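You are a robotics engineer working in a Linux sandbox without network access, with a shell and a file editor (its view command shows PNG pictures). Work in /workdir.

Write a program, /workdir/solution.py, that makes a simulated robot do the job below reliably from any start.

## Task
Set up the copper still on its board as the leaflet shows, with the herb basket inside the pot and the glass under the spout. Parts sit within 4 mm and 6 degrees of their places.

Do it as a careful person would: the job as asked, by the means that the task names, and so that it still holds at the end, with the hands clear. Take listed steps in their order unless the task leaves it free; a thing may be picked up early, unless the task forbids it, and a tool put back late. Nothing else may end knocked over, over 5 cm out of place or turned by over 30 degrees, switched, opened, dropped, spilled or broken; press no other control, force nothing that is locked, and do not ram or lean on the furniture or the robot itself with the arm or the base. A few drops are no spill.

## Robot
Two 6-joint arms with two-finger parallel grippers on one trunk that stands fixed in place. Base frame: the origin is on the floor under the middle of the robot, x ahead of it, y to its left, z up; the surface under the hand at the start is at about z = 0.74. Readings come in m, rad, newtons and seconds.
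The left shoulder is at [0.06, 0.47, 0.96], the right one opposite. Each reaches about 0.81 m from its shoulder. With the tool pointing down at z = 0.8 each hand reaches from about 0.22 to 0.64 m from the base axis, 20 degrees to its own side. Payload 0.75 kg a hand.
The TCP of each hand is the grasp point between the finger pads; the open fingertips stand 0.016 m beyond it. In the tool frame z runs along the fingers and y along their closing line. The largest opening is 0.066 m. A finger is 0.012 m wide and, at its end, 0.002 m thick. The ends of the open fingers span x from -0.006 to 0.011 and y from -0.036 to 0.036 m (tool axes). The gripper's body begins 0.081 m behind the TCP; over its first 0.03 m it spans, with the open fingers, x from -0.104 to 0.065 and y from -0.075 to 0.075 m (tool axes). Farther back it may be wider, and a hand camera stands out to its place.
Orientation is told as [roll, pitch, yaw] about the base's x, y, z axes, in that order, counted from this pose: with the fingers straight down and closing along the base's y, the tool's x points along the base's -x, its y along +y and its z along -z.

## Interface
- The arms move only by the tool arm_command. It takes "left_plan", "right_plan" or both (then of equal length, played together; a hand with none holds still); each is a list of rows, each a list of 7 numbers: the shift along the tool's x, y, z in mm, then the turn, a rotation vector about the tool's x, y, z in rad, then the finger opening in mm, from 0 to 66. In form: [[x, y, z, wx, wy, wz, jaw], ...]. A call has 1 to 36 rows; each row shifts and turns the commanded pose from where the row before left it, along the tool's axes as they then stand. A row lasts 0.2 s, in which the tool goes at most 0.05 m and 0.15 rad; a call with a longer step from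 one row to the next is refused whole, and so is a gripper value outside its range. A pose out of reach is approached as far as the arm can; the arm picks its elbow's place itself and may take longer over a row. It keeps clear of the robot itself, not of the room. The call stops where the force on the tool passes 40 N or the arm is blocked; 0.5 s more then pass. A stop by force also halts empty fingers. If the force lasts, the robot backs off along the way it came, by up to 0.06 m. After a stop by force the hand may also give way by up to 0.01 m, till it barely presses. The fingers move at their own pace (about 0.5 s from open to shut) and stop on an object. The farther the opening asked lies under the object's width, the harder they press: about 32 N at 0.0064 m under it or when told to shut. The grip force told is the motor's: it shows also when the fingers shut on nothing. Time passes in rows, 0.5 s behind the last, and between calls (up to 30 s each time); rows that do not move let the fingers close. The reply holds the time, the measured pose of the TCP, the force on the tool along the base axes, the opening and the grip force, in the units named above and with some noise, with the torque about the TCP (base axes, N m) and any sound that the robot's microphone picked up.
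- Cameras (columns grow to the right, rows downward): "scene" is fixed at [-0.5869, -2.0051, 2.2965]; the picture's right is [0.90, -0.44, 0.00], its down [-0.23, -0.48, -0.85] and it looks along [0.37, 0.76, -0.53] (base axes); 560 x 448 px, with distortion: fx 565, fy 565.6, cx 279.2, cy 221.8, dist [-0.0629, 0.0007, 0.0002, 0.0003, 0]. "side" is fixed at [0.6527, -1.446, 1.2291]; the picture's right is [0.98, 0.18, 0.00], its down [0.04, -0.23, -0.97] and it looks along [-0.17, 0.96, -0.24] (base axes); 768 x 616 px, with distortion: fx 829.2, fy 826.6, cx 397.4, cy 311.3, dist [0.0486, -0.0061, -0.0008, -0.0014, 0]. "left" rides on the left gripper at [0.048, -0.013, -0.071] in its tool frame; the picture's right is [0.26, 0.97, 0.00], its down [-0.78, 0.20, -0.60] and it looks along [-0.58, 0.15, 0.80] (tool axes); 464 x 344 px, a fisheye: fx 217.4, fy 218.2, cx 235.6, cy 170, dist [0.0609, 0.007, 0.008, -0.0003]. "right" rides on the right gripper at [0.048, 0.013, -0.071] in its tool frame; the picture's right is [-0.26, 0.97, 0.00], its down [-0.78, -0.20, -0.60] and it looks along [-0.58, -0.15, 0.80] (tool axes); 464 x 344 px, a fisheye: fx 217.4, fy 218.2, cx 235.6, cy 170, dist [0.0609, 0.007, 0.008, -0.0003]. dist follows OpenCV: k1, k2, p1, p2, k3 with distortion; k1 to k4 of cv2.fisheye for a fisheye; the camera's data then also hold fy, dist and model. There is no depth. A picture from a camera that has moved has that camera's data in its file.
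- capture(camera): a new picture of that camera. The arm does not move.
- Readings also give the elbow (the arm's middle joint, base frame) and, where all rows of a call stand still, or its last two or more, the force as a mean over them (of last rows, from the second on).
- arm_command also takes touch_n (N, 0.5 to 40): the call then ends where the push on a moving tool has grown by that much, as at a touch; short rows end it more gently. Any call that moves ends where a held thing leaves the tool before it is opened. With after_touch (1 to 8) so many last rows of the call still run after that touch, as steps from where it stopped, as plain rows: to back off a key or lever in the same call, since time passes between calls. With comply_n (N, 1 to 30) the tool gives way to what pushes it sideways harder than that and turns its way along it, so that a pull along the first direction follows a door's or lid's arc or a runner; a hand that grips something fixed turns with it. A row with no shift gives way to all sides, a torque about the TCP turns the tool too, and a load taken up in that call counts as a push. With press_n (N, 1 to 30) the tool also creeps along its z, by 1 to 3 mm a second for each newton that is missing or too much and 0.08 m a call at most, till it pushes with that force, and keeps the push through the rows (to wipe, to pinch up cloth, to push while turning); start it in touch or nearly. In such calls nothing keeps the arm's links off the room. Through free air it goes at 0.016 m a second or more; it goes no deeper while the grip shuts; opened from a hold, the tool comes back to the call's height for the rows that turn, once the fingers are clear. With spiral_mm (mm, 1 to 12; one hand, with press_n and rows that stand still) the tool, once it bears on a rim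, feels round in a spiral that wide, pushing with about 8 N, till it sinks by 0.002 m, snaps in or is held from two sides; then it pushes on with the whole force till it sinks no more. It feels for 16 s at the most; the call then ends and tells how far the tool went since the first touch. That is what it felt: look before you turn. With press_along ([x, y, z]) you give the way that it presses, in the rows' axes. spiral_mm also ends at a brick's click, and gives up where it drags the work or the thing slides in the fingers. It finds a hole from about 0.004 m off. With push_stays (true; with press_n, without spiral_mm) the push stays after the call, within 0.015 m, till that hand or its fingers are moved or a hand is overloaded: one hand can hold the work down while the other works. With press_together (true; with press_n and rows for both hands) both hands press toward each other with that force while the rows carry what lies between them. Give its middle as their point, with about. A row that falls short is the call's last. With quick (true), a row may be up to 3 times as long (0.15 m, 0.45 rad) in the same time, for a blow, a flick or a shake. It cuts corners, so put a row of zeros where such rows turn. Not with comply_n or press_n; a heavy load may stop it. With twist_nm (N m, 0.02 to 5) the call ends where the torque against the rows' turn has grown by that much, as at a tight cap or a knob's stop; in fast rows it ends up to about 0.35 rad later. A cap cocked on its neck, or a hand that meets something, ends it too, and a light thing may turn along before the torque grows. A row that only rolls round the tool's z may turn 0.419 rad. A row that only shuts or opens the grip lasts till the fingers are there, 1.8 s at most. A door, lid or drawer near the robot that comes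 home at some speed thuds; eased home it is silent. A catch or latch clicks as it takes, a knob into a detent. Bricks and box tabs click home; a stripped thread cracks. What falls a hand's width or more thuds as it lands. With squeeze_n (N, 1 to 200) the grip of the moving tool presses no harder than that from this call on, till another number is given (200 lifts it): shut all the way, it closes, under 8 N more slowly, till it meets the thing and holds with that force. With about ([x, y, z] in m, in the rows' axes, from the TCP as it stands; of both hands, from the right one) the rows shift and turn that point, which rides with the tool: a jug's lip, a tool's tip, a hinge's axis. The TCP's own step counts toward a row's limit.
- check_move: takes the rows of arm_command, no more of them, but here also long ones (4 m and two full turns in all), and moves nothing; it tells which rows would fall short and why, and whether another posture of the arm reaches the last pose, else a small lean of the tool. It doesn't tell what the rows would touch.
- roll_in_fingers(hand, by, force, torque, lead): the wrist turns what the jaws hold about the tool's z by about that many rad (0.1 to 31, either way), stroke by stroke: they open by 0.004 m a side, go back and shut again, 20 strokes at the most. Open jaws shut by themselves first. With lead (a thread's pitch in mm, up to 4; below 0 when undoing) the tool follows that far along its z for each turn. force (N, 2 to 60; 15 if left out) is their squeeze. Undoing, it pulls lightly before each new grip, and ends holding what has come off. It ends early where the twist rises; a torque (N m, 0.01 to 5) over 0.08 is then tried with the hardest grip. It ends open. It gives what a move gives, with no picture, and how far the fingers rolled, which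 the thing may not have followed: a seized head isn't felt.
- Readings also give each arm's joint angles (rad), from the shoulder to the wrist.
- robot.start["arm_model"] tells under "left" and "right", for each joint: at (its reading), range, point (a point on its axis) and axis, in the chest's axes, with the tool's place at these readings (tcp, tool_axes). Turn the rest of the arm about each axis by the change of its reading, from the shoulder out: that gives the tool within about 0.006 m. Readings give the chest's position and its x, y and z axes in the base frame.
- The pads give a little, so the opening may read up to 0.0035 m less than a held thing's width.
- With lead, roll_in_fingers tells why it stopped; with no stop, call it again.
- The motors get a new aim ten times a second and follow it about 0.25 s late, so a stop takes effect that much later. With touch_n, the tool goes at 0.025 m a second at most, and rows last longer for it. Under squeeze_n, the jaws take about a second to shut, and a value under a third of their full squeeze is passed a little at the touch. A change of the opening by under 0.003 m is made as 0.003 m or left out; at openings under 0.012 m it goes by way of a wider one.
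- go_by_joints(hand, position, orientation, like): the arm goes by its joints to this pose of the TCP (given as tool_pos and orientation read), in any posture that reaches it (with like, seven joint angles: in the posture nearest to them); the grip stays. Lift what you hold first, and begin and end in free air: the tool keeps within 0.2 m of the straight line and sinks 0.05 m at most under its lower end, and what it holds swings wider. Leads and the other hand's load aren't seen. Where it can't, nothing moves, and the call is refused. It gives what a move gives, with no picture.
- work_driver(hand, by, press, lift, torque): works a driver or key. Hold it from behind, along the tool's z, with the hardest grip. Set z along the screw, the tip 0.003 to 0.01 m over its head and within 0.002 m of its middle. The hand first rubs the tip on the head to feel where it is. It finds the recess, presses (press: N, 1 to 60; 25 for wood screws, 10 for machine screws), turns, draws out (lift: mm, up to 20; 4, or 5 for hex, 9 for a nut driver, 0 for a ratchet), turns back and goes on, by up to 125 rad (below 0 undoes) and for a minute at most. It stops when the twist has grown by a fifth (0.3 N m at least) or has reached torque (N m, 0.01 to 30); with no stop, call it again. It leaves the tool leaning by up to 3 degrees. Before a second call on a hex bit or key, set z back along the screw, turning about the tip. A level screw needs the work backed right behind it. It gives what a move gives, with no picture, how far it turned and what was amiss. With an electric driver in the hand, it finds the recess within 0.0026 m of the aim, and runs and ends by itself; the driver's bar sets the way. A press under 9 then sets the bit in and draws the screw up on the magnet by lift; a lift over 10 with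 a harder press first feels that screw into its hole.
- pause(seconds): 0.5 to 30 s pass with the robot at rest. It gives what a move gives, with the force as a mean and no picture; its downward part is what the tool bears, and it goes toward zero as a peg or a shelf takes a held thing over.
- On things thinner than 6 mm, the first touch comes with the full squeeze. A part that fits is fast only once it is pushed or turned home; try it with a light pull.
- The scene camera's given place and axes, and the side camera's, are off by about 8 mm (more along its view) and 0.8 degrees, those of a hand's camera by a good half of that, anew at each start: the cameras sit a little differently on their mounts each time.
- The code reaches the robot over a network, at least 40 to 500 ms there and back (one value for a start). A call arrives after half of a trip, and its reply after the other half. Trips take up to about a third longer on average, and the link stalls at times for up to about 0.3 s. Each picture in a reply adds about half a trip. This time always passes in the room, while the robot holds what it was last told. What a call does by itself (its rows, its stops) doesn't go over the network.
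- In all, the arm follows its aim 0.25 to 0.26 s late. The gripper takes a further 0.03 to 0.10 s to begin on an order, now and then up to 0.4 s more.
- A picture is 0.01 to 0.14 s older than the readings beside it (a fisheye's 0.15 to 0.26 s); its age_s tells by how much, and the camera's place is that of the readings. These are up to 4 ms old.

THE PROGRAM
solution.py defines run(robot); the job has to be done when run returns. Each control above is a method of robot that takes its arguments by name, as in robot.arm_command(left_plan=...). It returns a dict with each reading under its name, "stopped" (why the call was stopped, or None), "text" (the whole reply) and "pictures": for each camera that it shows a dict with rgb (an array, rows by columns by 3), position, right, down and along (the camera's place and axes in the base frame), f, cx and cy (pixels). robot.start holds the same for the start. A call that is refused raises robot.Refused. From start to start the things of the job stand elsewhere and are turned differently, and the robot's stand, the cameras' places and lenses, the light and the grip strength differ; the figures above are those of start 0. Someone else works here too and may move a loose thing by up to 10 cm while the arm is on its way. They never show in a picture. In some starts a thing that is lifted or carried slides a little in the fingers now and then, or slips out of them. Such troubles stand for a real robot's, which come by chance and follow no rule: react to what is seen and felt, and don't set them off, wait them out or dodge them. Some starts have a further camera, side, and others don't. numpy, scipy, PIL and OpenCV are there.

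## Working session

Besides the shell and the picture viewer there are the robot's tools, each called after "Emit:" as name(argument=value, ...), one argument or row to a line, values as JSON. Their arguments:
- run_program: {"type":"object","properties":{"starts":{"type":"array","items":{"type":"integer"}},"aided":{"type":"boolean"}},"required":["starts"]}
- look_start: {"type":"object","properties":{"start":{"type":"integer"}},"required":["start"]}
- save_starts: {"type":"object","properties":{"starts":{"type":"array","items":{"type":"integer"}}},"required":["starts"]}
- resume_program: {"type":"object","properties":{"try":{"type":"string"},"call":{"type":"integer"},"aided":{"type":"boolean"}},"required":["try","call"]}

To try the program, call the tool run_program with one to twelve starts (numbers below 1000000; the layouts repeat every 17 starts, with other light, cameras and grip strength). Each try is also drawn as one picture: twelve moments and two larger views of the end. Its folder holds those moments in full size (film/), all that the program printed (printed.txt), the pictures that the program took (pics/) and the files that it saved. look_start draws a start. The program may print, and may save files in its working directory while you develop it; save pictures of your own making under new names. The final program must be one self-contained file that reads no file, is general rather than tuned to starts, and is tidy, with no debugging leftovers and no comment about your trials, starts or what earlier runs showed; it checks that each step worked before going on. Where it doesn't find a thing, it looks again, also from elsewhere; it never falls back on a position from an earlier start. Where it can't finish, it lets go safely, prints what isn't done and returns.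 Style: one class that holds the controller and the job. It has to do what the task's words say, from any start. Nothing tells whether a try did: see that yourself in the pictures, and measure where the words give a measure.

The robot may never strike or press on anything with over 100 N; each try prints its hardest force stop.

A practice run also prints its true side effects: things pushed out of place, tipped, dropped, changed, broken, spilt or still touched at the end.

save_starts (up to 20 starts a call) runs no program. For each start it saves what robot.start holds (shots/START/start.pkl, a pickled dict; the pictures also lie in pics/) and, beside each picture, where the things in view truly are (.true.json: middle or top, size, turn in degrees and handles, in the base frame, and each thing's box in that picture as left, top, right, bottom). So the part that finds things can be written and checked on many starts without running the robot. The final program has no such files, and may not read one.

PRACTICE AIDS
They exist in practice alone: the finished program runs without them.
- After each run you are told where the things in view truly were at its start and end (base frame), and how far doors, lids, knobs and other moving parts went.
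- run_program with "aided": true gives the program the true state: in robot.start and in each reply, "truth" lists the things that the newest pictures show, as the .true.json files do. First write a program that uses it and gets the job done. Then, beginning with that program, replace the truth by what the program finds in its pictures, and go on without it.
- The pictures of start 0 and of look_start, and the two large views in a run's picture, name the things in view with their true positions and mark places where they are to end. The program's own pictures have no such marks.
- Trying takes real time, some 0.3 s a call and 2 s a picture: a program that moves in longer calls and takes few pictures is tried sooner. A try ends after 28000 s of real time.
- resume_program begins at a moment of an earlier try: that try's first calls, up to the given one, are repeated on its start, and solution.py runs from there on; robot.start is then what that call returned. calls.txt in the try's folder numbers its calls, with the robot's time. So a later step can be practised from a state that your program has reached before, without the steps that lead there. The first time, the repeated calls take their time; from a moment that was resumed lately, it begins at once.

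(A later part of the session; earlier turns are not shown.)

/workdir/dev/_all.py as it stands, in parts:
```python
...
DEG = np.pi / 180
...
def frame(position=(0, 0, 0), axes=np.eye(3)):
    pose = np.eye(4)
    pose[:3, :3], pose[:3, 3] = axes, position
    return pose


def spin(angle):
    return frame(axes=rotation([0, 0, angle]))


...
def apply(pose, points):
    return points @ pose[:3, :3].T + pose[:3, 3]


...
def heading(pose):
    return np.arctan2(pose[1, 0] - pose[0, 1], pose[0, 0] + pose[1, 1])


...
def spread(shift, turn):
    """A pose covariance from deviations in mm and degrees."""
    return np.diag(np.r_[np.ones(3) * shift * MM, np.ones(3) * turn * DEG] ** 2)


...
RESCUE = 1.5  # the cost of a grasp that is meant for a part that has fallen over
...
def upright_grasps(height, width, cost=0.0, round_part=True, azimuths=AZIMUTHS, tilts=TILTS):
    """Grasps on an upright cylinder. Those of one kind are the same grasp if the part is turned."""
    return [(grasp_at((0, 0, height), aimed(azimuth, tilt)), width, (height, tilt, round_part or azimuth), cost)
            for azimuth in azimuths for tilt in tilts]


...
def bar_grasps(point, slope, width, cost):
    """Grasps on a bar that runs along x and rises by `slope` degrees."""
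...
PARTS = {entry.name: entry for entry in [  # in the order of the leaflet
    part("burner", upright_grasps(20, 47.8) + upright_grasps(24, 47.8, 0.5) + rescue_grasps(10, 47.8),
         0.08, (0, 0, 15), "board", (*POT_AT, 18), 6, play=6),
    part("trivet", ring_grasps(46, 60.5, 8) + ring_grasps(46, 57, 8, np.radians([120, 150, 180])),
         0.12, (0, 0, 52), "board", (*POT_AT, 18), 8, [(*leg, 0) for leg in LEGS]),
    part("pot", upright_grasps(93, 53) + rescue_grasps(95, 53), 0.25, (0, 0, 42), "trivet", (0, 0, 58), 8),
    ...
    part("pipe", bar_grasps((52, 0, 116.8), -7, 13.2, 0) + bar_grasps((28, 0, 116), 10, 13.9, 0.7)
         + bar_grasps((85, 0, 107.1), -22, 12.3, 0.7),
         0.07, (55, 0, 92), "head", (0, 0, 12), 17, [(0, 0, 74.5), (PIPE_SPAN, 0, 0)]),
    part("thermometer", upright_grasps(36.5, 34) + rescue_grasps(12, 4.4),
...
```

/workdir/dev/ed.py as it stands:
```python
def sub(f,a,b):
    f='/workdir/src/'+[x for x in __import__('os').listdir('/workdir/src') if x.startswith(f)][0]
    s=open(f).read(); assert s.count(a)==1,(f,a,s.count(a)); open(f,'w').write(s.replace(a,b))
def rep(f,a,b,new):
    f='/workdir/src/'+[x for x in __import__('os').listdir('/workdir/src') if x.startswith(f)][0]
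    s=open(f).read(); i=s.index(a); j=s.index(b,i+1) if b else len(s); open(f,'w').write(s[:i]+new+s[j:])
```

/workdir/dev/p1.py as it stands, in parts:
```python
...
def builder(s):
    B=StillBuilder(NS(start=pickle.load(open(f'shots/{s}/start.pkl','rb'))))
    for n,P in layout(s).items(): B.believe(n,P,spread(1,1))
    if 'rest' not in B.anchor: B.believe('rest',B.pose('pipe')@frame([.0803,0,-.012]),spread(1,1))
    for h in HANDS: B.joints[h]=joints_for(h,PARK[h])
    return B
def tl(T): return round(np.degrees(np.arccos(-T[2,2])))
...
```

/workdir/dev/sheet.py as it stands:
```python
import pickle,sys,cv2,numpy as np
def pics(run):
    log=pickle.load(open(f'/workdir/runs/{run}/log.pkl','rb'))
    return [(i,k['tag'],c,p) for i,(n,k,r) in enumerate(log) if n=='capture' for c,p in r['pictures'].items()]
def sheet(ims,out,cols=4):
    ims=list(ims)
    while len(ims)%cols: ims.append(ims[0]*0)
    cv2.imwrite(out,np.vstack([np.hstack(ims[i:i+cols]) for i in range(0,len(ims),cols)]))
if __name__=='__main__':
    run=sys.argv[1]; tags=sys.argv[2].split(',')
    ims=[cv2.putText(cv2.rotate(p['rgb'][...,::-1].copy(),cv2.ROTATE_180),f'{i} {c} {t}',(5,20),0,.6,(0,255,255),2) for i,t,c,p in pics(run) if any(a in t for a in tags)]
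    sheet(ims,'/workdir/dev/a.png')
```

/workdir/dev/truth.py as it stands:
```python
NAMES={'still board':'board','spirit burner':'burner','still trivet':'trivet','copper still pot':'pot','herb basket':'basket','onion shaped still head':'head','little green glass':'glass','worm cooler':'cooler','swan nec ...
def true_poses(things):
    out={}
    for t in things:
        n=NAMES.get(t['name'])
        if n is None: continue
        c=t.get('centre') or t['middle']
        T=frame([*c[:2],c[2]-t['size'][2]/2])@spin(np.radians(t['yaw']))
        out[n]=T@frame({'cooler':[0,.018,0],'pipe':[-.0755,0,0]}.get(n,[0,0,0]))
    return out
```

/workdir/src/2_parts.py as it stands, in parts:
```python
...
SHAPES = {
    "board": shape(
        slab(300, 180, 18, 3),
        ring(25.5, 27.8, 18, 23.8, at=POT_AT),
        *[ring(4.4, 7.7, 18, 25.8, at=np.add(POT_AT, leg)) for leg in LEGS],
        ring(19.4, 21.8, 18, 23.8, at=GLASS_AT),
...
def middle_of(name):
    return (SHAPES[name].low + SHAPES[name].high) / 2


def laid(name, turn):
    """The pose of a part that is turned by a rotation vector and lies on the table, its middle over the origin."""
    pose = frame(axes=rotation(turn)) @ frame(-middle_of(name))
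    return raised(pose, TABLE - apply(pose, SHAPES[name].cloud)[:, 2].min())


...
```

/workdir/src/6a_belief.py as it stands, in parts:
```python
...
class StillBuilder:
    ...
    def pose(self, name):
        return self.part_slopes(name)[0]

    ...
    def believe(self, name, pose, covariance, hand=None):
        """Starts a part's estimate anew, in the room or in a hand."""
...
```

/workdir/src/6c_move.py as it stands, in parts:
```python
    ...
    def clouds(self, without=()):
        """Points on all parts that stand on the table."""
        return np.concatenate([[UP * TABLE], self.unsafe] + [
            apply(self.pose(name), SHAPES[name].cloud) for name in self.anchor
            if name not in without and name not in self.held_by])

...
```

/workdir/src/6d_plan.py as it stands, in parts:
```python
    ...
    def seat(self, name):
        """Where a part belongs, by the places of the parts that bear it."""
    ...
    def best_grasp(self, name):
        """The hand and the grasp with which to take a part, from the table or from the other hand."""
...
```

Emit:
run_program(
  starts=[40,41,42,43,44,45,46,47],
  aided=false,
)

```text
start 40: the program ran to its end; ended at 747 s after 431 calls; force stops 0; side effects: none; picture: runs/023_start40/film.png
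truly, at the start (base frame, m): still board middle [0.487, -0.122, 0.798], turned -86.0 degrees; spirit burner middle [0.561, 0.362, 0.761], turned 150.0 degrees; still trivet middle [0.354, 0.275, 0.773], turned 8.0 degrees; copper still pot middle [0.533, 0.155, 0.792], turned -4.0 degrees; herb basket middle [0.313, 0.073, 0.772], turned 103.0 degrees; onion shaped still head middle [0.698, 0.218, 0.791], turned 40.0 degrees; little green glass middle [0.415, 0.097, 0.767], turned 156.0 degrees; worm cooler middle [0.468, -0.506, 0.788], turned 167.0 degrees; swan neck pipe middle [0.607, -0.425, 0.82], turned -97.0 degrees; dial thermometer middle [0.385, -0.354, 0.761], turned 55.0 degrees; thermometer holder middle [0.465, -0.335, 0.753], turned -90.0 degrees
truly, at the end (base frame, m): still board middle [0.487, -0.122, 0.798], turned -86.0 degrees; spirit burner middle [0.5, -0.044, 0.779], turned 98.0 degrees; still trivet middle [0.5, -0.043, 0.791], turned -86.0 degrees; copper still pot middle [0.501, -0.044, 0.868], turned 34.0 degrees; herb basket middle [0.501, -0.043, 0.914], turned 63.0 degrees; onion shaped still head middle [0.501, -0.044, 0.959], turned 19.0 degrees; little green glass middle [0.437, -0.207, 0.785], turned 85.0 degrees; worm cooler middle [0.492, -0.204, 0.888], turned -88.0 degrees; swan neck pipe middle [0.506, -0.119, 0.988], turned -87.0 degrees; dial thermometer middle [0.502, -0.043, 1.057], turned 159.0 degrees; thermometer holder middle [0.465, -0.335, 0.753], turned -90.0 degrees
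The still is set up.

start 41: the program ran to its end; ended at 1606 s after 959 calls; force stops 0; side effects: none; picture: runs/023_start41/film.png
truly, at the start (base frame, m): still board middle [0.551, 0.07, 0.798], turned 2.0 degrees; spirit burner middle [0.44, 0.241, 0.761], turned -7.0 degrees; still trivet middle [0.32, 0.135, 0.773], turned 6.0 degrees; copper still pot middle [0.594, 0.274, 0.792], turned 83.0 degrees; herb basket middle [0.471, 0.346, 0.772], turned -176.0 degrees; onion shaped still head middle [0.732, 0.405, 0.791], turned -30.0 degrees; little green glass middle [0.508, -0.265, 0.767], turned -163.0 degrees; worm cooler middle [0.342, -0.315, 0.788], turned 35.0 degrees; swan neck pipe middle [0.598, -0.173, 0.82], turned -98.0 degrees; dial thermometer middle [0.51, -0.387, 0.761], turned -133.0 degrees; thermometer holder middle [0.465, -0.185, 0.753], turned -90.0 degrees
truly, at the end (base frame, m): still board middle [0.551, 0.07, 0.798], turned 2.0 degrees; spirit burner middle [0.472, 0.085, 0.779], turned -50.0 degrees; still trivet middle [0.473, 0.085, 0.791], turned 2.0 degrees; copper still pot middle [0.472, 0.084, 0.868], turned 62.0 degrees; herb basket middle [0.472, 0.083, 0.914], turned 141.0 degrees; onion shaped still head middle [0.472, 0.084, 0.959], turned -40.0 degrees; little green glass middle [0.635, 0.019, 0.785], turned 163.0 degrees; worm cooler middle [0.632, 0.074, 0.888], turned -2.0 degrees; swan neck pipe middle [0.549, 0.087, 0.988], turned 3.0 degrees; dial thermometer middle [0.473, 0.083, 1.057], turned -160.0 degrees
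Trouble with the cooler: the cooler does not go into its seat
The still is set up.

start 42: the program ran to its end; ended at 1005 s after 599 calls; force stops 0; side effects: none; picture: runs/023_start42/film.png
truly, at the start (base frame, m): still board middle [0.442, -0.005, 0.798], turned 177.0 degrees; spirit burner middle [0.393, 0.255, 0.761], turned -26.0 degrees; still trivet middle [0.318, 0.365, 0.773], turned -165.0 degrees; copper still pot middle [0.579, 0.311, 0.792], turned -1.0 degrees; herb basket middle [0.636, 0.195, 0.772], turned -70.0 degrees; onion shaped still head middle [0.61, 0.492, 0.791], turned 93.0 degrees; little green glass middle [0.318, -0.146, 0.767], turned -106.0 degrees; worm cooler middle [0.43, -0.37, 0.788], turned -110.0 degrees; swan neck pipe middle [0.587, -0.234, 0.82], turned -74.0 degrees; dial thermometer middle [0.387, -0.218, 0.761], turned 173.0 degrees; thermometer holder middle [0.465, -0.185, 0.753], turned -90.0 degrees; pipe rest middle [0.589, -0.239, 0.791], turned -74.0 degrees
truly, at the end (base frame, m): still board middle [0.442, -0.005, 0.798], turned 177.0 degrees; spirit burner middle [0.518, -0.028, 0.779], turned -165.0 degrees; still trivet middle [0.518, -0.028, 0.791], turned -63.0 degrees; copper still pot middle [0.517, -0.028, 0.868], turned -5.0 degrees; herb basket middle [0.517, -0.029, 0.914], turned -33.0 degrees; onion shaped still head middle [0.517, -0.027, 0.959], turned 97.0 degrees; little green glass middle [0.364, 0.055, 0.785], turned -107.0 degrees; worm cooler middle [0.359, -0.001, 0.888], turned 178.0 degrees; swan neck pipe middle [0.441, -0.024, 0.988], turned 177.0 degrees; dial thermometer middle [0.516, -0.028, 1.057], turned 95.0 degrees
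The still is set up.

start 43: the program ran to its end; ended at 1021 s after 561 calls; force stops 0; side effects: none; picture: runs/023_start43/film.png
truly, at the start (base frame, m): still board middle [0.559, -0.046, 0.798], turned -113.0 degrees; spirit burner middle [0.368, -0.056, 0.761], turned 48.0 degrees; still trivet middle [0.316, 0.365, 0.773], turned 20.0 degrees; copper still pot middle [0.337, 0.214, 0.792], turned 77.0 degrees; herb basket middle [0.458, 0.394, 0.772], turned -63.0 degrees; onion shaped still head middle [0.576, 0.33, 0.791], turned -19.0 degrees; little green glass middle [0.36, -0.338, 0.767], turned -22.0 degrees; worm cooler middle [0.467, -0.491, 0.788], turned 11.0 degrees; swan neck pipe middle [0.6, -0.36, 0.82], turned -81.0 degrees; dial thermometer middle [0.32, -0.134, 0.761], turned -92.0 degrees; thermometer holder middle [0.465, -0.285, 0.753], turned -90.0 degrees
truly, at the end (base frame, m): still board middle [0.559, -0.046, 0.798], turned -113.0 degrees; spirit burner middle [0.606, 0.02, 0.779], turned 113.0 degrees; still trivet middle [0.606, 0.019, 0.791], turned 127.0 degrees; copper still pot middle [0.607, 0.019, 0.868], turned 152.0 degrees; herb basket middle [0.608, 0.019, 0.914], turned 166.0 degrees; onion shaped still head middle [0.607, 0.019, 0.959], turned -112.0 degrees; little green glass middle [0.477, -0.1, 0.785], turned 121.0 degrees; worm cooler middle [0.528, -0.121, 0.888], turned -113.0 degrees; swan neck pipe middle [0.577, -0.05, 0.988], turned -113.0 degrees; dial thermometer middle [0.607, 0.019, 1.057], turned -52.0 degrees; thermometer holder middle [0.465, -0.285, 0.753], turned -90.0 degrees
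Trouble with the pot: the left arm finds no free way
The still is set up.

start 44: the program ran to its end; ended at 1257 s after 658 calls; force stops 0; side effects: none; picture: runs/023_start44/film.png
truly, at the start (base frame, m): still board middle [0.454, -0.006, 0.798], turned 85.0 degrees; spirit burner middle [0.295, 0.16, 0.761], turned 69.0 degrees; still trivet middle [0.337, 0.321, 0.773], turned 122.0 degrees; copper still pot middle [0.515, 0.322, 0.792], turned -156.0 degrees; herb basket middle [0.422, 0.47, 0.772], turned 51.0 degrees; onion shaped still head middle [0.661, 0.133, 0.791], turned -153.0 degrees; little green glass middle [0.301, -0.063, 0.767], turned -118.0 degrees; worm cooler middle [0.371, -0.381, 0.788], turned 88.0 degrees; swan neck pipe middle [0.561, -0.354, 0.82], turned -98.0 degrees; dial thermometer middle [0.63, -0.023, 0.761], turned 12.0 degrees; thermometer holder middle [0.465, -0.235, 0.753], turned -90.0 degrees
truly, at the end (base frame, m): still board middle [0.455, -0.007, 0.798], turned 85.0 degrees; spirit burner middle [0.43, -0.083, 0.779], turned 67.0 degrees; still trivet middle [0.431, -0.083, 0.791], turned -35.0 degrees; copper still pot middle [0.432, -0.083, 0.868], turned -177.0 degrees; herb basket middle [0.433, -0.084, 0.914], turned -130.0 degrees; onion shaped still head middle [0.433, -0.083, 0.959], turned 137.0 degrees; little green glass middle [0.516, 0.07, 0.785], turned -22.0 degrees; worm cooler middle [0.462, 0.076, 0.888], turned 88.0 degrees; swan neck pipe middle [0.438, -0.007, 0.988], turned 86.0 degrees; dial thermometer middle [0.432, -0.082, 1.057], turned -66.0 degrees; thermometer holder middle [0.465, -0.235, 0.753], turned -90.0 degrees; pipe rest middle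 [0.562, -0.359, 0.791], turned -97.0 degrees
Trouble with the pot: the pot is not where it was
Trouble with the pot: the pot has turned in the fingers
The still is set up.

start 45: the program ran to its end; ended at 1623 s after 736 calls; force stops 0; side effects: none; picture: runs/023_start45/film.png
truly, at the start (base frame, m): still board middle [0.426, -0.076, 0.798], turned 2.0 degrees; spirit burner middle [0.36, 0.083, 0.761], turned 1.0 degrees; still trivet middle [0.325, 0.24, 0.773], turned -90.0 degrees; copper still pot middle [0.523, 0.109, 0.792], turned 95.0 degrees; herb basket middle [0.383, 0.411, 0.772], turned 58.0 degrees; onion shaped still head middle [0.611, 0.323, 0.791], turned 167.0 degrees; little green glass middle [0.661, -0.285, 0.767], turned -116.0 degrees; worm cooler middle [0.461, -0.456, 0.788], turned 88.0 degrees; swan neck pipe middle [0.58, -0.351, 0.82], turned -90.0 degrees; dial thermometer middle [0.653, -0.179, 0.761], turned -85.0 degrees; thermometer holder middle [0.465, -0.285, 0.753], turned -90.0 degrees
truly, at the end (base frame, m): still board middle [0.426, -0.076, 0.798], turned 2.0 degrees; spirit burner middle [0.347, -0.062, 0.779], turned -22.0 degrees; still trivet middle [0.347, -0.062, 0.791], turned 2.0 degrees; copper still pot middle [0.348, -0.061, 0.868], turned 71.0 degrees; herb basket middle [0.349, -0.062, 0.914], turned -102.0 degrees; onion shaped still head middle [0.348, -0.062, 0.959], turned 90.0 degrees; little green glass middle [0.51, -0.129, 0.785], turned -68.0 degrees; worm cooler middle [0.507, -0.072, 0.888], turned 1.0 degrees; swan neck pipe middle [0.423, -0.058, 0.988], turned 3.0 degrees; dial thermometer middle [0.347, -0.062, 1.057], turned -60.0 degrees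; thermometer holder middle [0.465, -0.285, 0.753], turned -90.0 degrees
Trouble with the burner: the burner is not where it was
Trouble with the pipe: the right arm was stopped: stopped in row 6 (right hand): the held thing left the tool; the commanded pose is now the measured one
Trouble with the pipe: no hand can bring the pipe to its place
Trouble with the pipe: no hand can bring the pipe to its place
Trouble with the pipe: the pipe is not where it was
Trouble with the pipe: no hand can bring the pipe to its place
Trouble with the pipe: no hand can bring the pipe to its place
Trouble with the pipe: no hand can bring the pipe to its place
Trouble with the pipe: the pipe is not where it was
Trouble with the pipe: no hand can bring the pipe to its place
Trouble with the pipe: no hand can bring the pipe to its place
Trouble with the pipe: no hand can bring the pipe to its place
The still is set up.

start 46: the program ran to its end; ended at 1051 s after 466 calls; force stops 0; side effects: none; picture: runs/023_start46/film.png
truly, at the start (base frame, m): still board middle [0.472, -0.06, 0.798], turned -90.0 degrees; spirit burner middle [0.372, 0.264, 0.761], turned 126.0 degrees; still trivet middle [0.609, 0.335, 0.773], turned -169.0 degrees; copper still pot middle [0.49, 0.183, 0.792], turned -81.0 degrees; herb basket middle [0.451, 0.345, 0.772], turned -101.0 degrees; onion shaped still head middle [0.65, 0.129, 0.791], turned -51.0 degrees; little green glass middle [0.329, -0.056, 0.767], turned -9.0 degrees; worm cooler middle [0.317, -0.319, 0.788], turned 157.0 degrees; swan neck pipe middle [0.556, -0.41, 0.82], turned -100.0 degrees; dial thermometer middle [0.613, -0.116, 0.761], turned 2.0 degrees; thermometer holder middle [0.465, -0.285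, 0.753], turned -90.0 degrees; pipe rest middle [0.555, -0.415, 0.791], turned -100.0 degrees
truly, at the end (base frame, m): still board middle [0.472, -0.06, 0.798], turned -90.0 degrees; spirit burner middle [0.489, 0.018, 0.779], turned 28.0 degrees; still trivet middle [0.489, 0.019, 0.791], turned 150.0 degrees; copper still pot middle [0.489, 0.018, 0.868], turned -63.0 degrees; herb basket middle [0.488, 0.019, 0.914], turned -12.0 degrees; onion shaped still head middle [0.489, 0.019, 0.959], turned -86.0 degrees; little green glass middle [0.416, -0.142, 0.785], turned -61.0 degrees; worm cooler middle [0.473, -0.141, 0.888], turned -91.0 degrees; swan neck pipe middle [0.49, -0.057, 0.988], turned -89.0 degrees; dial thermometer middle [0.489, 0.019, 1.057], turned -50.0 degrees; thermometer holder middle [0.465, -0.285, 0.753], turned -90.0 degrees; pipe rest middle [0.556, -0.416, 0.791], turned -99.0 degrees
The still is set up.

start 47: the program ran to its end; ended at 1236 s after 626 calls; force stops 0; side effects: none; picture: runs/023_start47/film.png
truly, at the start (base frame, m): still board middle [0.438, -0.027, 0.798], turned -89.0 degrees; spirit burner middle [0.306, 0.217, 0.761], turned 60.0 degrees; still trivet middle [0.357, 0.347, 0.773], turned -174.0 degrees; copper still pot middle [0.514, 0.26, 0.792], turned -59.0 degrees; herb basket middle [0.64, 0.105, 0.772], turned 2.0 degrees; onion shaped still head middle [0.523, 0.412, 0.791], turned 97.0 degrees; little green glass middle [0.3, -0.078, 0.767], turned 74.0 degrees; worm cooler middle [0.464, -0.497, 0.788], turned -6.0 degrees; swan neck pipe middle [0.665, -0.231, 0.82], turned -84.0 degrees; dial thermometer middle [0.357, -0.221, 0.761], turned -39.0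 degrees; thermometer holder middle [0.465, -0.235, 0.753], turned -90.0 degrees; pipe rest middle [0.666, -0.235, 0.791], turned -84.0 degrees
truly, at the end (base frame, m): still board middle [0.438, -0.027, 0.798], turned -89.0 degrees; spirit burner middle [0.455, 0.051, 0.779], turned -157.0 degrees; still trivet middle [0.454, 0.051, 0.791], turned 151.0 degrees; copper still pot middle [0.455, 0.05, 0.868], turned -77.0 degrees; herb basket middle [0.456, 0.049, 0.914], turned 51.0 degrees; onion shaped still head middle [0.456, 0.05, 0.959], turned 92.0 degrees; little green glass middle [0.384, -0.11, 0.785], turned -157.0 degrees; worm cooler middle [0.44, -0.109, 0.888], turned -91.0 degrees; swan neck pipe middle [0.456, -0.025, 0.988], turned -89.0 degrees; dial thermometer middle [0.455, 0.051, 1.057], turned -84.0 degrees; thermometer holder middle [0.465, -0.235, 0.753], turned -90.0 degrees
Trouble with the burner: the burner is not where it was
The still is set up.
```

```bash
cd /workdir; cp solution.py dev/solution_023.py; ls runs/023_start45 runs/023_start45/film; ls runs/023_start45/pics | wc -l; ls runs/023_start45/pics | tail -5; head -5 runs/023_start45/calls.txt; grep -n -i "left the tool\|thud\|stopped" runs/023_start4*/calls.txt | head -20; df -h /workdir | tail -1
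```

```text
runs/023_start45:
calls.txt
film
film.png
pics
printed.txt
solution.py

runs/023_start45/film:
00_0s.png
01_51s.png
02_99s.png
03_182s.png
04_266s.png
05_386s.png
06_541s.png
07_747s.png
08_1030s.png
09_1211s.png
10_1450s.png
11_1623s.png
604
782_left.png
786_right.json
786_right.png
789_right.json
789_right.png
1 0.9 s go_by_joints
2 1.8 s go_by_joints
3 6.8 s arm_command
4 10.8 s arm_command
5 15.8 s arm_command
/dev/vda        252G  6.0G   76G   8% /
```

View /workdir/runs/023_start45/film.png

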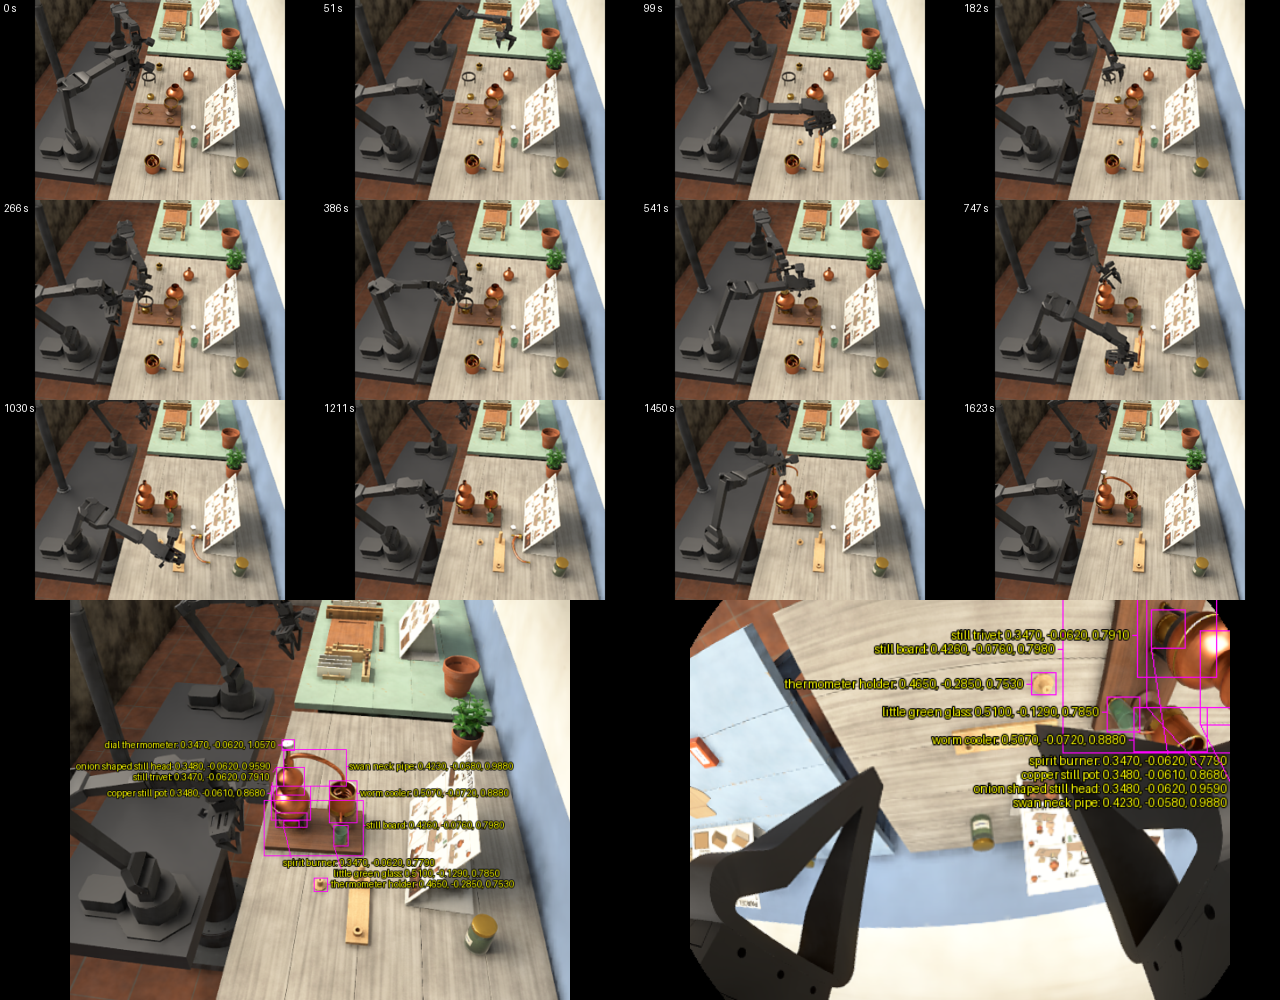

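```bash
cd /workdir; cat dev/p1.py; awk '$2>850 && $2<1480' runs/023_start45/calls.txt | awk '{printf "%s:%s%s ", $1, $2, substr($4,1,1)}' | fold -w 200; echo; ls runs/023_start45/pics/*.png | awk -F/ '{printf "%s ", $4}' | tr -d '.png' | fold -w 200 | tail -9; cat runs/023_start45/pics/789_right.json
```

```text
from lib import *
def builder(s):
    B=StillBuilder(NS(start=pickle.load(open(f'shots/{s}/start.pkl','rb'))))
    for n,P in layout(s).items(): B.believe(n,P,spread(1,1))
    if 'rest' not in B.anchor: B.believe('rest',B.pose('pipe')@frame([.0803,0,-.012]),spread(1,1))
    for h in HANDS: B.joints[h]=joints_for(h,PARK[h])
    return B
def tl(T): return round(np.degrees(np.arccos(-T[2,2])))
if __name__=='__main__':
  for s in map(int,sys.argv[1:]):
    B=builder(s); out=[]; t=time.time()
    for n in PARTS:
        try:
            txt=n[:4]
            for leg in range(3):
                h,_,i=B.best_grasp(n); G=PARTS[n].frames[i]; B.joints[h]=joints_for(h,B.pose(n)@G)
                if n in B.held_by: B.joints[OTHER[h]]=joints_for(OTHER[h],PARK[OTHER[h]])
                B.width[h]=PARTS[n].width[i]; B.believe(n,inverse(G),spread(1,1),h); H=B.present_holds(n); w=B.best_way(n,{h:H}); P=B.seat(n) if w.stopover is None else w.stopover
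                txt+=f' {h[0]}{tl(B.tool(h))}:{w.cost:.1f}'; B.joints[h]=joints_for(h,P@H[0][w.hold])
                if w.stopover is not None: txt+=' @(%.2f,%.2f,%.2f)'%tuple(P[:3,3])
                if w.stopover is None or P[2,3]<.76: B.believe(n,P,spread(1,1)); B.joints[h]=joints_for(h,PARK[h])
                if w.stopover is None: break
        except Failure as e: txt+=' FAIL'; B.believe(n,B.seat(n),spread(1,1))
        out.append(txt)
    print(s,'%.0fs'%(time.time()-t),' | '.join(out),flush=True)
461:850.6a 462:850.9c 463:851.4c 464:859.8a 465:866.9a 466:867.1c 467:869.2a 468:869.4c 469:871.5a 470:873.1a 471:873.3c 472:875.4a 473:877.0a 474:878.5a 475:878.8c 476:880.4a 477:882.6a 478:883.6g 47
9:885.0a 480:886.3a 481:887.9a 482:890.4a 483:896.4a 484:900.4a 485:900.7c 486:905.7a 487:905.9c 488:913.9a 489:914.1c 490:922.3a 491:923.6a 492:928.2a 493:932.2a 494:932.7c 495:937.6a 496:937.8c 497:
945.8a 498:946.2c 499:954.4a 500:955.7a 501:960.4a 502:964.4a 503:964.7c 504:969.6a 505:969.9c 506:977.8a 507:978.1c 508:992.5a 509:992.7c 510:993.1c 511:994.6a 512:996.1a 513:999.5a 514:1003.8a 515:1
007.8a 516:1008.0c 517:1013.0a 518:1013.3c 519:1021.2a 520:1021.5c 521:1029.8a 522:1031.2a 523:1035.8a 524:1040.0a 525:1040.2c 526:1045.2a 527:1045.5c 528:1053.5a 529:1053.7c 530:1062.2a 531:1063.6a 5
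32:1068.2a 533:1072.2a 534:1072.5c 535:1077.4a 536:1077.7c 537:1085.6a 538:1085.8c 539:1094.1a 540:1095.5a 541:1100.1a 542:1104.3a 543:1104.5c 544:1109.6a 545:1110.0c 546:1118.0a 547:1118.2c 548:1133.
8a 549:1134.0c 550:1134.5c 551:1136.1a 552:1137.6a 553:1141.7a 554:1146.3a 555:1150.3a 556:1150.5c 557:1155.5a 558:1155.7c 559:1163.7a 560:1163.9c 561:1172.5a 562:1173.8a 563:1178.5a 564:1182.5a 565:1
182.7c 566:1187.7a 567:1187.9c 568:1195.9a 569:1196.1c 570:1204.7a 571:1206.0a 572:1210.6a 573:1214.7a 574:1214.9c 575:1220.0a 576:1220.3c 577:1228.3a 578:1228.5c 579:1237.4a 580:1238.7a 581:1243.3a 5
82:1247.4a 583:1247.7c 584:1252.7a 585:1252.9c 586:1260.9a 587:1261.2c 588:1286.8a 589:1287.0c 590:1289.3a 591:1289.5c 592:1291.7a 593:1291.9c 594:1293.8a 595:1295.4a 596:1297.0a 597:1298.5a 598:1298.
7c 599:1300.4a 600:1302.0a 601:1303.5a 602:1305.2a 603:1306.7a 604:1308.8a 605:1309.1c 606:1335.9a 607:1343.8a 608:1350.4a 609:1350.6c 610:1371.5a 611:1371.8c 612:1374.0a 613:1374.2c 614:1376.4a 615:1
376.6c 616:1378.7a 617:1379.0c 618:1380.7a 619:1382.2a 620:1384.5a 621:1384.8c 622:1393.3a 623:1399.4a 624:1411.2a 625:1412.3a 626:1412.6c 627:1419.6a 628:1419.8c 629:1421.9a 630:1422.2c 631:1424.3a 6
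32:1425.9a 633:1426.1c 634:1428.2a 635:1429.8a 636:1431.3a 637:1432.9a 638:1433.1c 639:1434.8a 640:1436.3a 641:1438.1a 642:1439.7a 643:1442.0a 644:1442.3c 645:1450.3a 646:1455.0a 647:1455.2c 648:1461.
3a 649:1461.5c 650:1463.2a 651:1464.8a 652:1466.3a 653:1467.9a 654:1468.2c 655:1474.6a 656:1474.8c 657:1476.5a 658:1478.2a 659:1478.5c 660:1478.9c 
85_left 286_riht 288_left 290_left 291_riht 296_left 298_left 300_left 302_left 305_left 309_left 311_riht 316_left 318_riht 321_left 322_riht 328_left 329_riht 331_left 332_riht 334_left 335_riht 337
_left 338_riht 340_left 341_riht 343_left 345_left 346_riht 350_left 352_left 354_left 356_left 362_left 366_left 368_riht 371_left 374_riht 377_left 378_riht 380_left 381_riht 383_left 385_riht 387_l
eft 389_left 390_riht 395_riht 397_riht 399_riht 404_riht 408_riht 410_riht 412_left 417_riht 420_left 422_riht 423_left 428_riht 429_left 434_riht 435_left 437_riht 438_left 440_riht 442_riht 443_lef
t 446_riht 448_riht 452_riht 454_riht 456_riht 459_riht 464_riht 467_riht 468_riht 470_left 475_riht 477_left 481_riht 482_left 486_riht 487_left 492_riht 493_left 495_riht 496_left 498_riht 499_left 
501_riht 502_left 504_riht 506_riht 507_left 510_riht 512_riht 516_riht 520_riht 530_riht 532_riht 534_riht 540_riht 542_riht 544_riht 549_riht 551_riht 554_riht 556_riht 557_riht 563_riht 565_riht 56
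7_riht 573_riht 575_riht 577_riht 582_riht 584_riht 587_riht 592_riht 594_riht 596_riht 598_riht 599_riht 606_riht 608_riht 610_riht 615_riht 617_riht 619_riht 625_riht 627_riht 629_riht 634_riht 636_
riht 638_riht 641_riht 643_riht 645_riht 650_riht 657_riht 661_riht 664_left 666_left 668_left 670_left 674_left 679_left 681_riht 683_riht 686_riht 691_riht 697_riht 701_riht 703_left 708_riht 710_le
ft 713_riht 714_left 716_riht 717_left 719_riht 720_left 722_riht 723_left 725_riht 727_riht 728_left 731_riht 733_riht 735_riht 740_riht 748_riht 751_riht 753_left 755_riht 758_left 762_riht 763_left
 765_riht 766_left 768_riht 769_left 771_riht 772_left 774_riht 776_riht 777_left 780_left 782_left 786_riht 789_riht {"position": [0.1878, -0.1244, 1.027], "right": [-0.0497, 0.9823, 0.1808], "down": [0.2128, -0.1664, 0.9628], "along": [0.9758, 0.0864, -0.2007], "f": 217.4, "cx": 235.6, "cy": 170.0, "fy": 218.2, "dist": [0.0609, 0.007, 0.008, -0.0003], "model": "fisheye", "age_s": 0.18}
```

View /workdir/runs/023_start45/film/09_1211s.png

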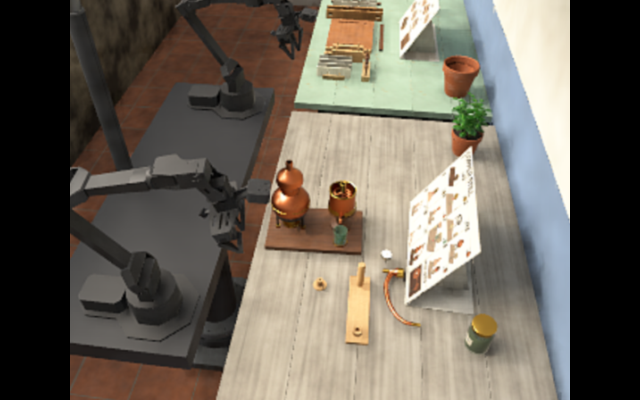

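```bash
cd /workdir/dev; export OMP_NUM_THREADS=1 OPENBLAS_NUM_THREADS=1; cat > p7.py <<'EOF'
# lying pipe near its rest: which poses have a plan
from p1 import *
s0=int(sys.argv[1])
for s in range(s0,17,2):
    R=np.random.default_rng(s); out=[]; t=time.time()
    B=builder(s)
    for n in list(PARTS)[:7]: B.believe(n,B.seat(n),spread(1,1))
    P0=B.pose('pipe'); mid=apply(P0,middle_of('pipe'))
    for k in range(4):
        for _ in range(2000):
            side=R.choice([1,-1]); a=heading(P0)+R.normal()*.4
            d=R.normal(size=2)*.06
            P=frame([*(mid[:2]+d),0])@spin(a)@laid('pipe',[side*np.pi/2,0,0]); c=apply(P,SHAPES['pipe'].cloud)
            if c[:,0].min()>.23 and c[:,0].max()<.78 and cKDTree(B.clouds(['pipe'])[:,:2]).query(c[:,:2])[0].min()>.003: break
        B.believe('pipe',P,spread(1,1)); txt='(%.0f,%.0f)%+d '%(*(apply(P,middle_of('pipe'))[:2]*100),side)
        try:
            h,_,i=B.best_grasp('pipe'); G=PARTS['pipe'].frames[i]; txt+=f'{h[0]}{tl(P@G)} w{PARTS["pipe"].width[i]*1e3:.0f}'
        except Failure: txt+='FAIL'
        out.append(txt)
    print(s,'%.0fs'%(time.time()-t),' | '.join(out),flush=True)
EOF
cd ..; (timeout 550 python dev/p7.py 0 > dev/p2a.txt 2>&1 &); timeout 550 python dev/p7.py 1 > dev/p2b.txt 2>&1; sleep 10; cat dev/p2a.txt dev/p2b.txt
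```

```text
0 46s (66,-23)-1 FAIL | (43,-41)-1 r45 w13 | (42,-37)+1 r15 w13 | (63,-27)+1 r8 w14
2 36s (71,-32)-1 FAIL | (67,-33)-1 FAIL | (51,-21)-1 r0 w12 | (53,-31)+1 r0 w13
4 4s (57,-32)+1 r0 w13 | (57,-36)+1 r0 w13 | (44,-32)+1 r0 w13 | (45,-20)+1 r0 w13
6 35s (69,-39)-1 FAIL | (53,-41)+1 r0 w12 | (66,-48)-1 FAIL | (55,-52)+1 r0 w12
8 33s (54,-37)-1 r0 w14 | (67,-27)-1 FAIL | (54,-38)+1 r0 w13 | (71,-23)+1 r27 w12
10 22s (58,-47)-1 r0 w12 | (60,-49)-1 r15 w12 | (44,-37)+1 r0 w13 | (53,-44)+1 r0 w13
1 9s (67,-51)+1 r45 w13 | (73,-41)-1 FAIL | (66,-41)-1 FAIL | (51,-41)-1 r0 w13
3 15s (74,-40)+1 r47 w14 | (66,-43)-1 FAIL | (63,-48)+1 r0 w13 | (57,-48)-1 r45 w14
5 17s (67,-25)+1 r45 w14 | (48,-31)+1 r15 w13 | (71,-26)-1 FAIL | (47,-33)+1 r15 w13
7 43s (45,-21)+1 r15 w13 | (68,-27)-1 FAIL | (49,-13)-1 r15 w12 | (68,-26)-1 FAIL
9 15s (74,-37)+1 r47 w14 | (65,-41)-1 FAIL | (44,-53)-1 r30 w13 | (67,-42)-1 FAIL
11 50s (54,-47)+1 r45 w13 | (64,-43)-1 FAIL | (66,-32)+1 r40 w13 | (73,-40)-1 FAIL
13 17s (52,-35)-1 r0 w13 | (51,-37)+1 r0 w12 | (60,-14)+1 FAIL | (57,-10)-1 FAIL
15 18s (59,-32)-1 r15 w12 | (58,-25)+1 r0 w12 | (59,-28)-1 r15 w12 | (58,-30)-1 r15 w12
```

```bash
cd /workdir/dev; export OMP_NUM_THREADS=1 OPENBLAS_NUM_THREADS=1; cat > e5.py <<'EOF'
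from ed import *
sub('5','''         + bar_grasps((85, 0, 107.1), -22, 12.3, 0.7),
''','''         + bar_grasps((85, 0, 107.1), -22, 12.3, 0.7) + bar_grasps((125, 0, 84.8), -38, 11.2, RESCUE)
         + upright_grasps(84, 29.4, RESCUE, False, np.radians([60, 75, 90, 105, 120, 240, 255, 270, 285, 300]),
                          np.arange(15, 136, 15) * DEG),
''')
EOF
python e5.py; cat lib.py | head -20
cd ..; (timeout 550 python dev/p7.py 0 > dev/p2a.txt 2>&1 &); timeout 550 python dev/p7.py 1 > dev/p2b.txt 2>&1; sleep 20; cat dev/p2a.txt dev/p2b.txt
```

```text
import glob,pickle,sys,time
sys.path.insert(0,'/workdir/dev')
_src=''.join(open(_f).read() for _f in sorted(glob.glob('/workdir/src/*.py'))); open('/workdir/dev/_all.py','w').write(_src)
exec(compile(_src,'/workdir/dev/_all.py','exec'))
from sheet import sheet
np.set_printoptions(precision=2,suppress=True,linewidth=190)
NS=SimpleNamespace
exec(open('/workdir/dev/truth.py').read())
def overlay(view,items,s=2,label='',mask=False,gamma=1):
    im=((view.image[...,::-1]/255)**gamma*255).astype(np.uint8)
    if mask: im[view.usable==0,2]=np.maximum(im[view.usable==0,2],170)
    im=cv2.resize(im,None,fx=s,fy=s,interpolation=cv2.INTER_CUBIC)
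    for X,c in items:
        for u in project(view.lens,X): cv2.circle(im,tuple(np.round(((u+.5)*s-.5)*16).astype(int)),12,c,-1,shift=4)
    return cv2.putText(cv2.rotate(im,cv2.ROTATE_180),label,(5,20),0,.55,(0,255,255),2)
def layout(s):
    import json; out={}
    for f in glob.glob(f'/workdir/shots/{s}/pics/*.true.json'):
        j=json.load(open(f)); out.update(true_poses(j if isinstance(j,list) else j['things']))
    return out
0 75s (66,-23)-1 r33 w29 | (43,-41)-1 r45 w13 | (42,-37)+1 r15 w13 | (63,-27)+1 r21 w11
2 59s (71,-32)-1 r45 w29 | (67,-33)-1 r21 w29 | (51,-21)-1 r15 w29 | (53,-31)+1 r0 w13
4 6s (57,-32)+1 r0 w13 | (57,-36)+1 r0 w13 | (44,-32)+1 r0 w13 | (45,-20)+1 r0 w13
6 43s (69,-39)-1 r21 w29 | (53,-41)+1 r0 w12 | (66,-48)-1 r15 w29 | (55,-52)+1 r0 w12
8 58s (54,-37)-1 r15 w29 | (67,-27)-1 r30 w29 | (54,-38)+1 r0 w13 | (71,-23)+1 r27 w12
10 30s (58,-47)-1 r0 w12 | (60,-49)-1 r15 w29 | (44,-37)+1 r0 w13 | (53,-44)+1 r0 w13
12 39s (47,-42)+1 r0 w12 | (44,-43)+1 r0 w12 | (42,-45)-1 r0 w13 | (46,-33)-1 r15 w13
w12 | (61,-52)+1 r0 w12 | (56,-52)+1 r0 w12 | (68,-46)-1 FAIL
16 55s (68,-51)+1 r8 w13 | (69,-31)-1 FAIL | (47,-30)+1 r0 w13 | (51,-30)-1 r0 w12
1 28s (67,-51)+1 r45 w13 | (73,-41)-1 r30 w29 | (66,-41)-1 r15 w29 | (51,-41)-1 r0 w13
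3 34s (74,-40)+1 r47 w14 | (66,-43)-1 r15 w29 | (63,-48)+1 r0 w13 | (57,-48)-1 r45 w14
5 39s (67,-25)+1 r45 w14 | (48,-31)+1 r15 w13 | (71,-26)-1 r33 w29 | (47,-33)+1 r15 w13
7 59s (45,-21)+1 r31 w13 | (68,-27)-1 r47 w29 | (49,-13)-1 r0 w11 | (68,-26)-1 r30 w11
9 32s (74,-37)+1 r47 w14 | (65,-41)-1 r15 w29 | (44,-53)-1 r30 w13 | (67,-42)-1 r15 w29
11 64s (54,-47)+1 r45 w13 | (64,-43)-1 r15 w29 | (66,-32)+1 r23 w14 | (73,-40)-1 r45 w29
13 23s (52,-35)-1 r0 w13 | (51,-37)+1 r0 w12 | (60,-14)+1 FAIL | (57,-10)-1 r30 w11
15 25s (59,-32)-1 r0 w11 | (58,-25)+1 r0 w12 | (59,-28)-1 r15 w11 | (58,-30)-1 r0 w11
```

```bash
cd /workdir; for f in runs/*/log.txt; do grep -n "left the tool" $f | grep '!!' | while IFS=: read n rest; do echo "$f $(head -$n $f | grep -E 'PICK' | tail -1 | cut -c1-70) || $(head -$n $f | grep -E 'look|INSERT|LOWER|SET_DOWN|jaw' | tail -1 | cut -c1-40) || $(echo $rest | cut -c1-60)"; done; done; ls runs/*/log.txt | wc -l; cat dev/truth.py; cat dev/sum.py
```

```text
runs/012_start16/log.txt 372 t652 PICK right cooler tilt 22 at (0.0 0.0 90.0) from (40.9 -44.5  || 384 t681 INSERT right cooler || 385 t685 !! stopped in row 10 (right hand): the held thing l
runs/015_start3/log.txt 356 t633 PICK right head tilt 30 at (0.0 0.0 92.0) from (42.3 5.0 74.0 || 374 t665   jaw r 0 -> 20.7 F 33.5 || 375 t667 !! stopped in row 5 (right hand): the held thing le
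runs/015_start7/log.txt 154 t285 PICK left basket tilt 22 at (0.0 0.0 57.0) from (47.9 34.5 74 || 166 t308 INSERT left basket || 167 t311 !! stopped in row 7 (left hand): the held thing lef
runs/018_start21/log.txt 231 t567 PICK right pot tilt 60 at (0.0 0.0 93.0) from (30.1 18.0 74.0 || 251 t613 INSERT right pot || 254 t620 !! stopped in row 15 (right hand): the held thing l
runs/018_start31/log.txt 378 t768 PICK right pipe tilt 30 at (52.0 0.0 116.8) from (63.2 -32.6  || 390 t799   jaw r 0 -> 13.5 F 32.3 || 391 t801 !! stopped in row 5 (right hand): the held thing le
runs/022_start20/log.txt 131 t293 PICK right trivet tilt 30 at (39.8 -23.0 60.5) from (32.0 13. || 145 t320 INSERT right trivet || 146 t323 !! stopped in row 6 (right hand): the held thing le
runs/022_start20/log.txt 266 t589 PICK left basket tilt 0 at (0.0 0.0 57.0) from (30.6 23.1 74. || 279 t618 SET_DOWN left basket || 280 t623 !! stopped in row 9 (left hand): the held thing lef
runs/022_start22/log.txt 529 t855 PICK right pipe tilt 15 at (52.0 0.0 116.8) from (56.3 -22.7  || 544 t896   jaw r 0 -> 13.3 F 33.3 || 545 t898 !! stopped in row 5 (right hand): the held thing le
35
NAMES={'still board':'board','spirit burner':'burner','still trivet':'trivet','copper still pot':'pot','herb basket':'basket','onion shaped still head':'head','little green glass':'glass','worm cooler':'cooler','swan neck pipe':'pipe','dial thermometer':'thermometer','thermometer holder':'holder','pipe rest':'rest'}
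def true_poses(things):
    out={}
    for t in things:
        n=NAMES.get(t['name'])
        if n is None: continue
        c=t.get('centre') or t['middle']
        T=frame([*c[:2],c[2]-t['size'][2]/2])@spin(np.radians(t['yaw']))
        out[n]=T@frame({'cooler':[0,.018,0],'pipe':[-.0755,0,0]}.get(n,[0,0,0]))
    return out
# short account of runs: python dev/sum.py 014
import sys,re,glob,numpy as np
for f in sorted(glob.glob(f'/workdir/runs/{sys.argv[1]}*/log.txt')):
    print('##',f.split('/')[-2]); cur=None; parts=[]
    for l in open(f):
        m=re.match(r'(\d+) t(\d+) (.*)',l)
        if not m: print('  ',l.rstrip()[:150]); continue
        n,t,x=int(m[1]),int(m[2]),m[3]
        if x.startswith('=====') or x.startswith('END'): cur=dict(name=x.split()[1][:4] if x[0]=='=' else x,n=n,t=t,g=[],low=0,ev=[],sup=[],seat=''); parts.append(cur); continue
        if cur is None: continue
        g=re.search(r'grip \((.*?)\)',x)
        if g: cur['g'].append([float(v) for v in g[1].split()])
        s=re.search(r' '+cur['name']+r'\??(\d+)',x)
        if s and 'look' in x: cur['sup'].append(int(s[1]))
        s=re.search(r'seat (\(.*?\)( yaw \S+)?)',x)
        if s: cur['seat']=s[1]
        if x.startswith('LOWER'): cur['low']+=1
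        if x.startswith('PICK'): cur['ev'].append(f'{n}:'+x[5]+x.split()[4]); cur['g'].append(None)
        if x.startswith(('SET_DOWN','FIND')): cur['ev'].append(f'{n}:'+x[:4])
        if 'FAIL in advance' in x: cur['ev'].append(f'{n}:'+re.sub(r'.*\([\'"]|[\'"]\)|the ','',x)[:34])
        if 'MOVED' in x: cur['ev'].append(f'{n}:'+' '.join(x.split()[:5]))
        if '!!' in x: cur['ev'].append(f'{n}:!'+re.sub(r'.*?(\(row \d+: |hand\): |\[.)','',x,count=1)[:36])
    for p,q in zip(parts,parts[1:]+[None]):
        if p['name'].startswith('END'): print('  ',p['n'],p['t'],p['name']); continue
        d=[np.linalg.norm(np.subtract(a,b)) for a,b in zip(p['g'],p['g'][1:]) if a and b]
        print(f"  {p['n']} {p['name']} {(q['t']-p['t']) if q else '?'}s low{p['low']} slide{max(d,default=0):.0f} sup{min(p['sup'],default=0)}/{int(np.median(p['sup'] or [0]))} {p['seat']}",'; '.join(p['ev'][:int(sys.argv[2]) if len(sys.argv)>2 else 9]))
```

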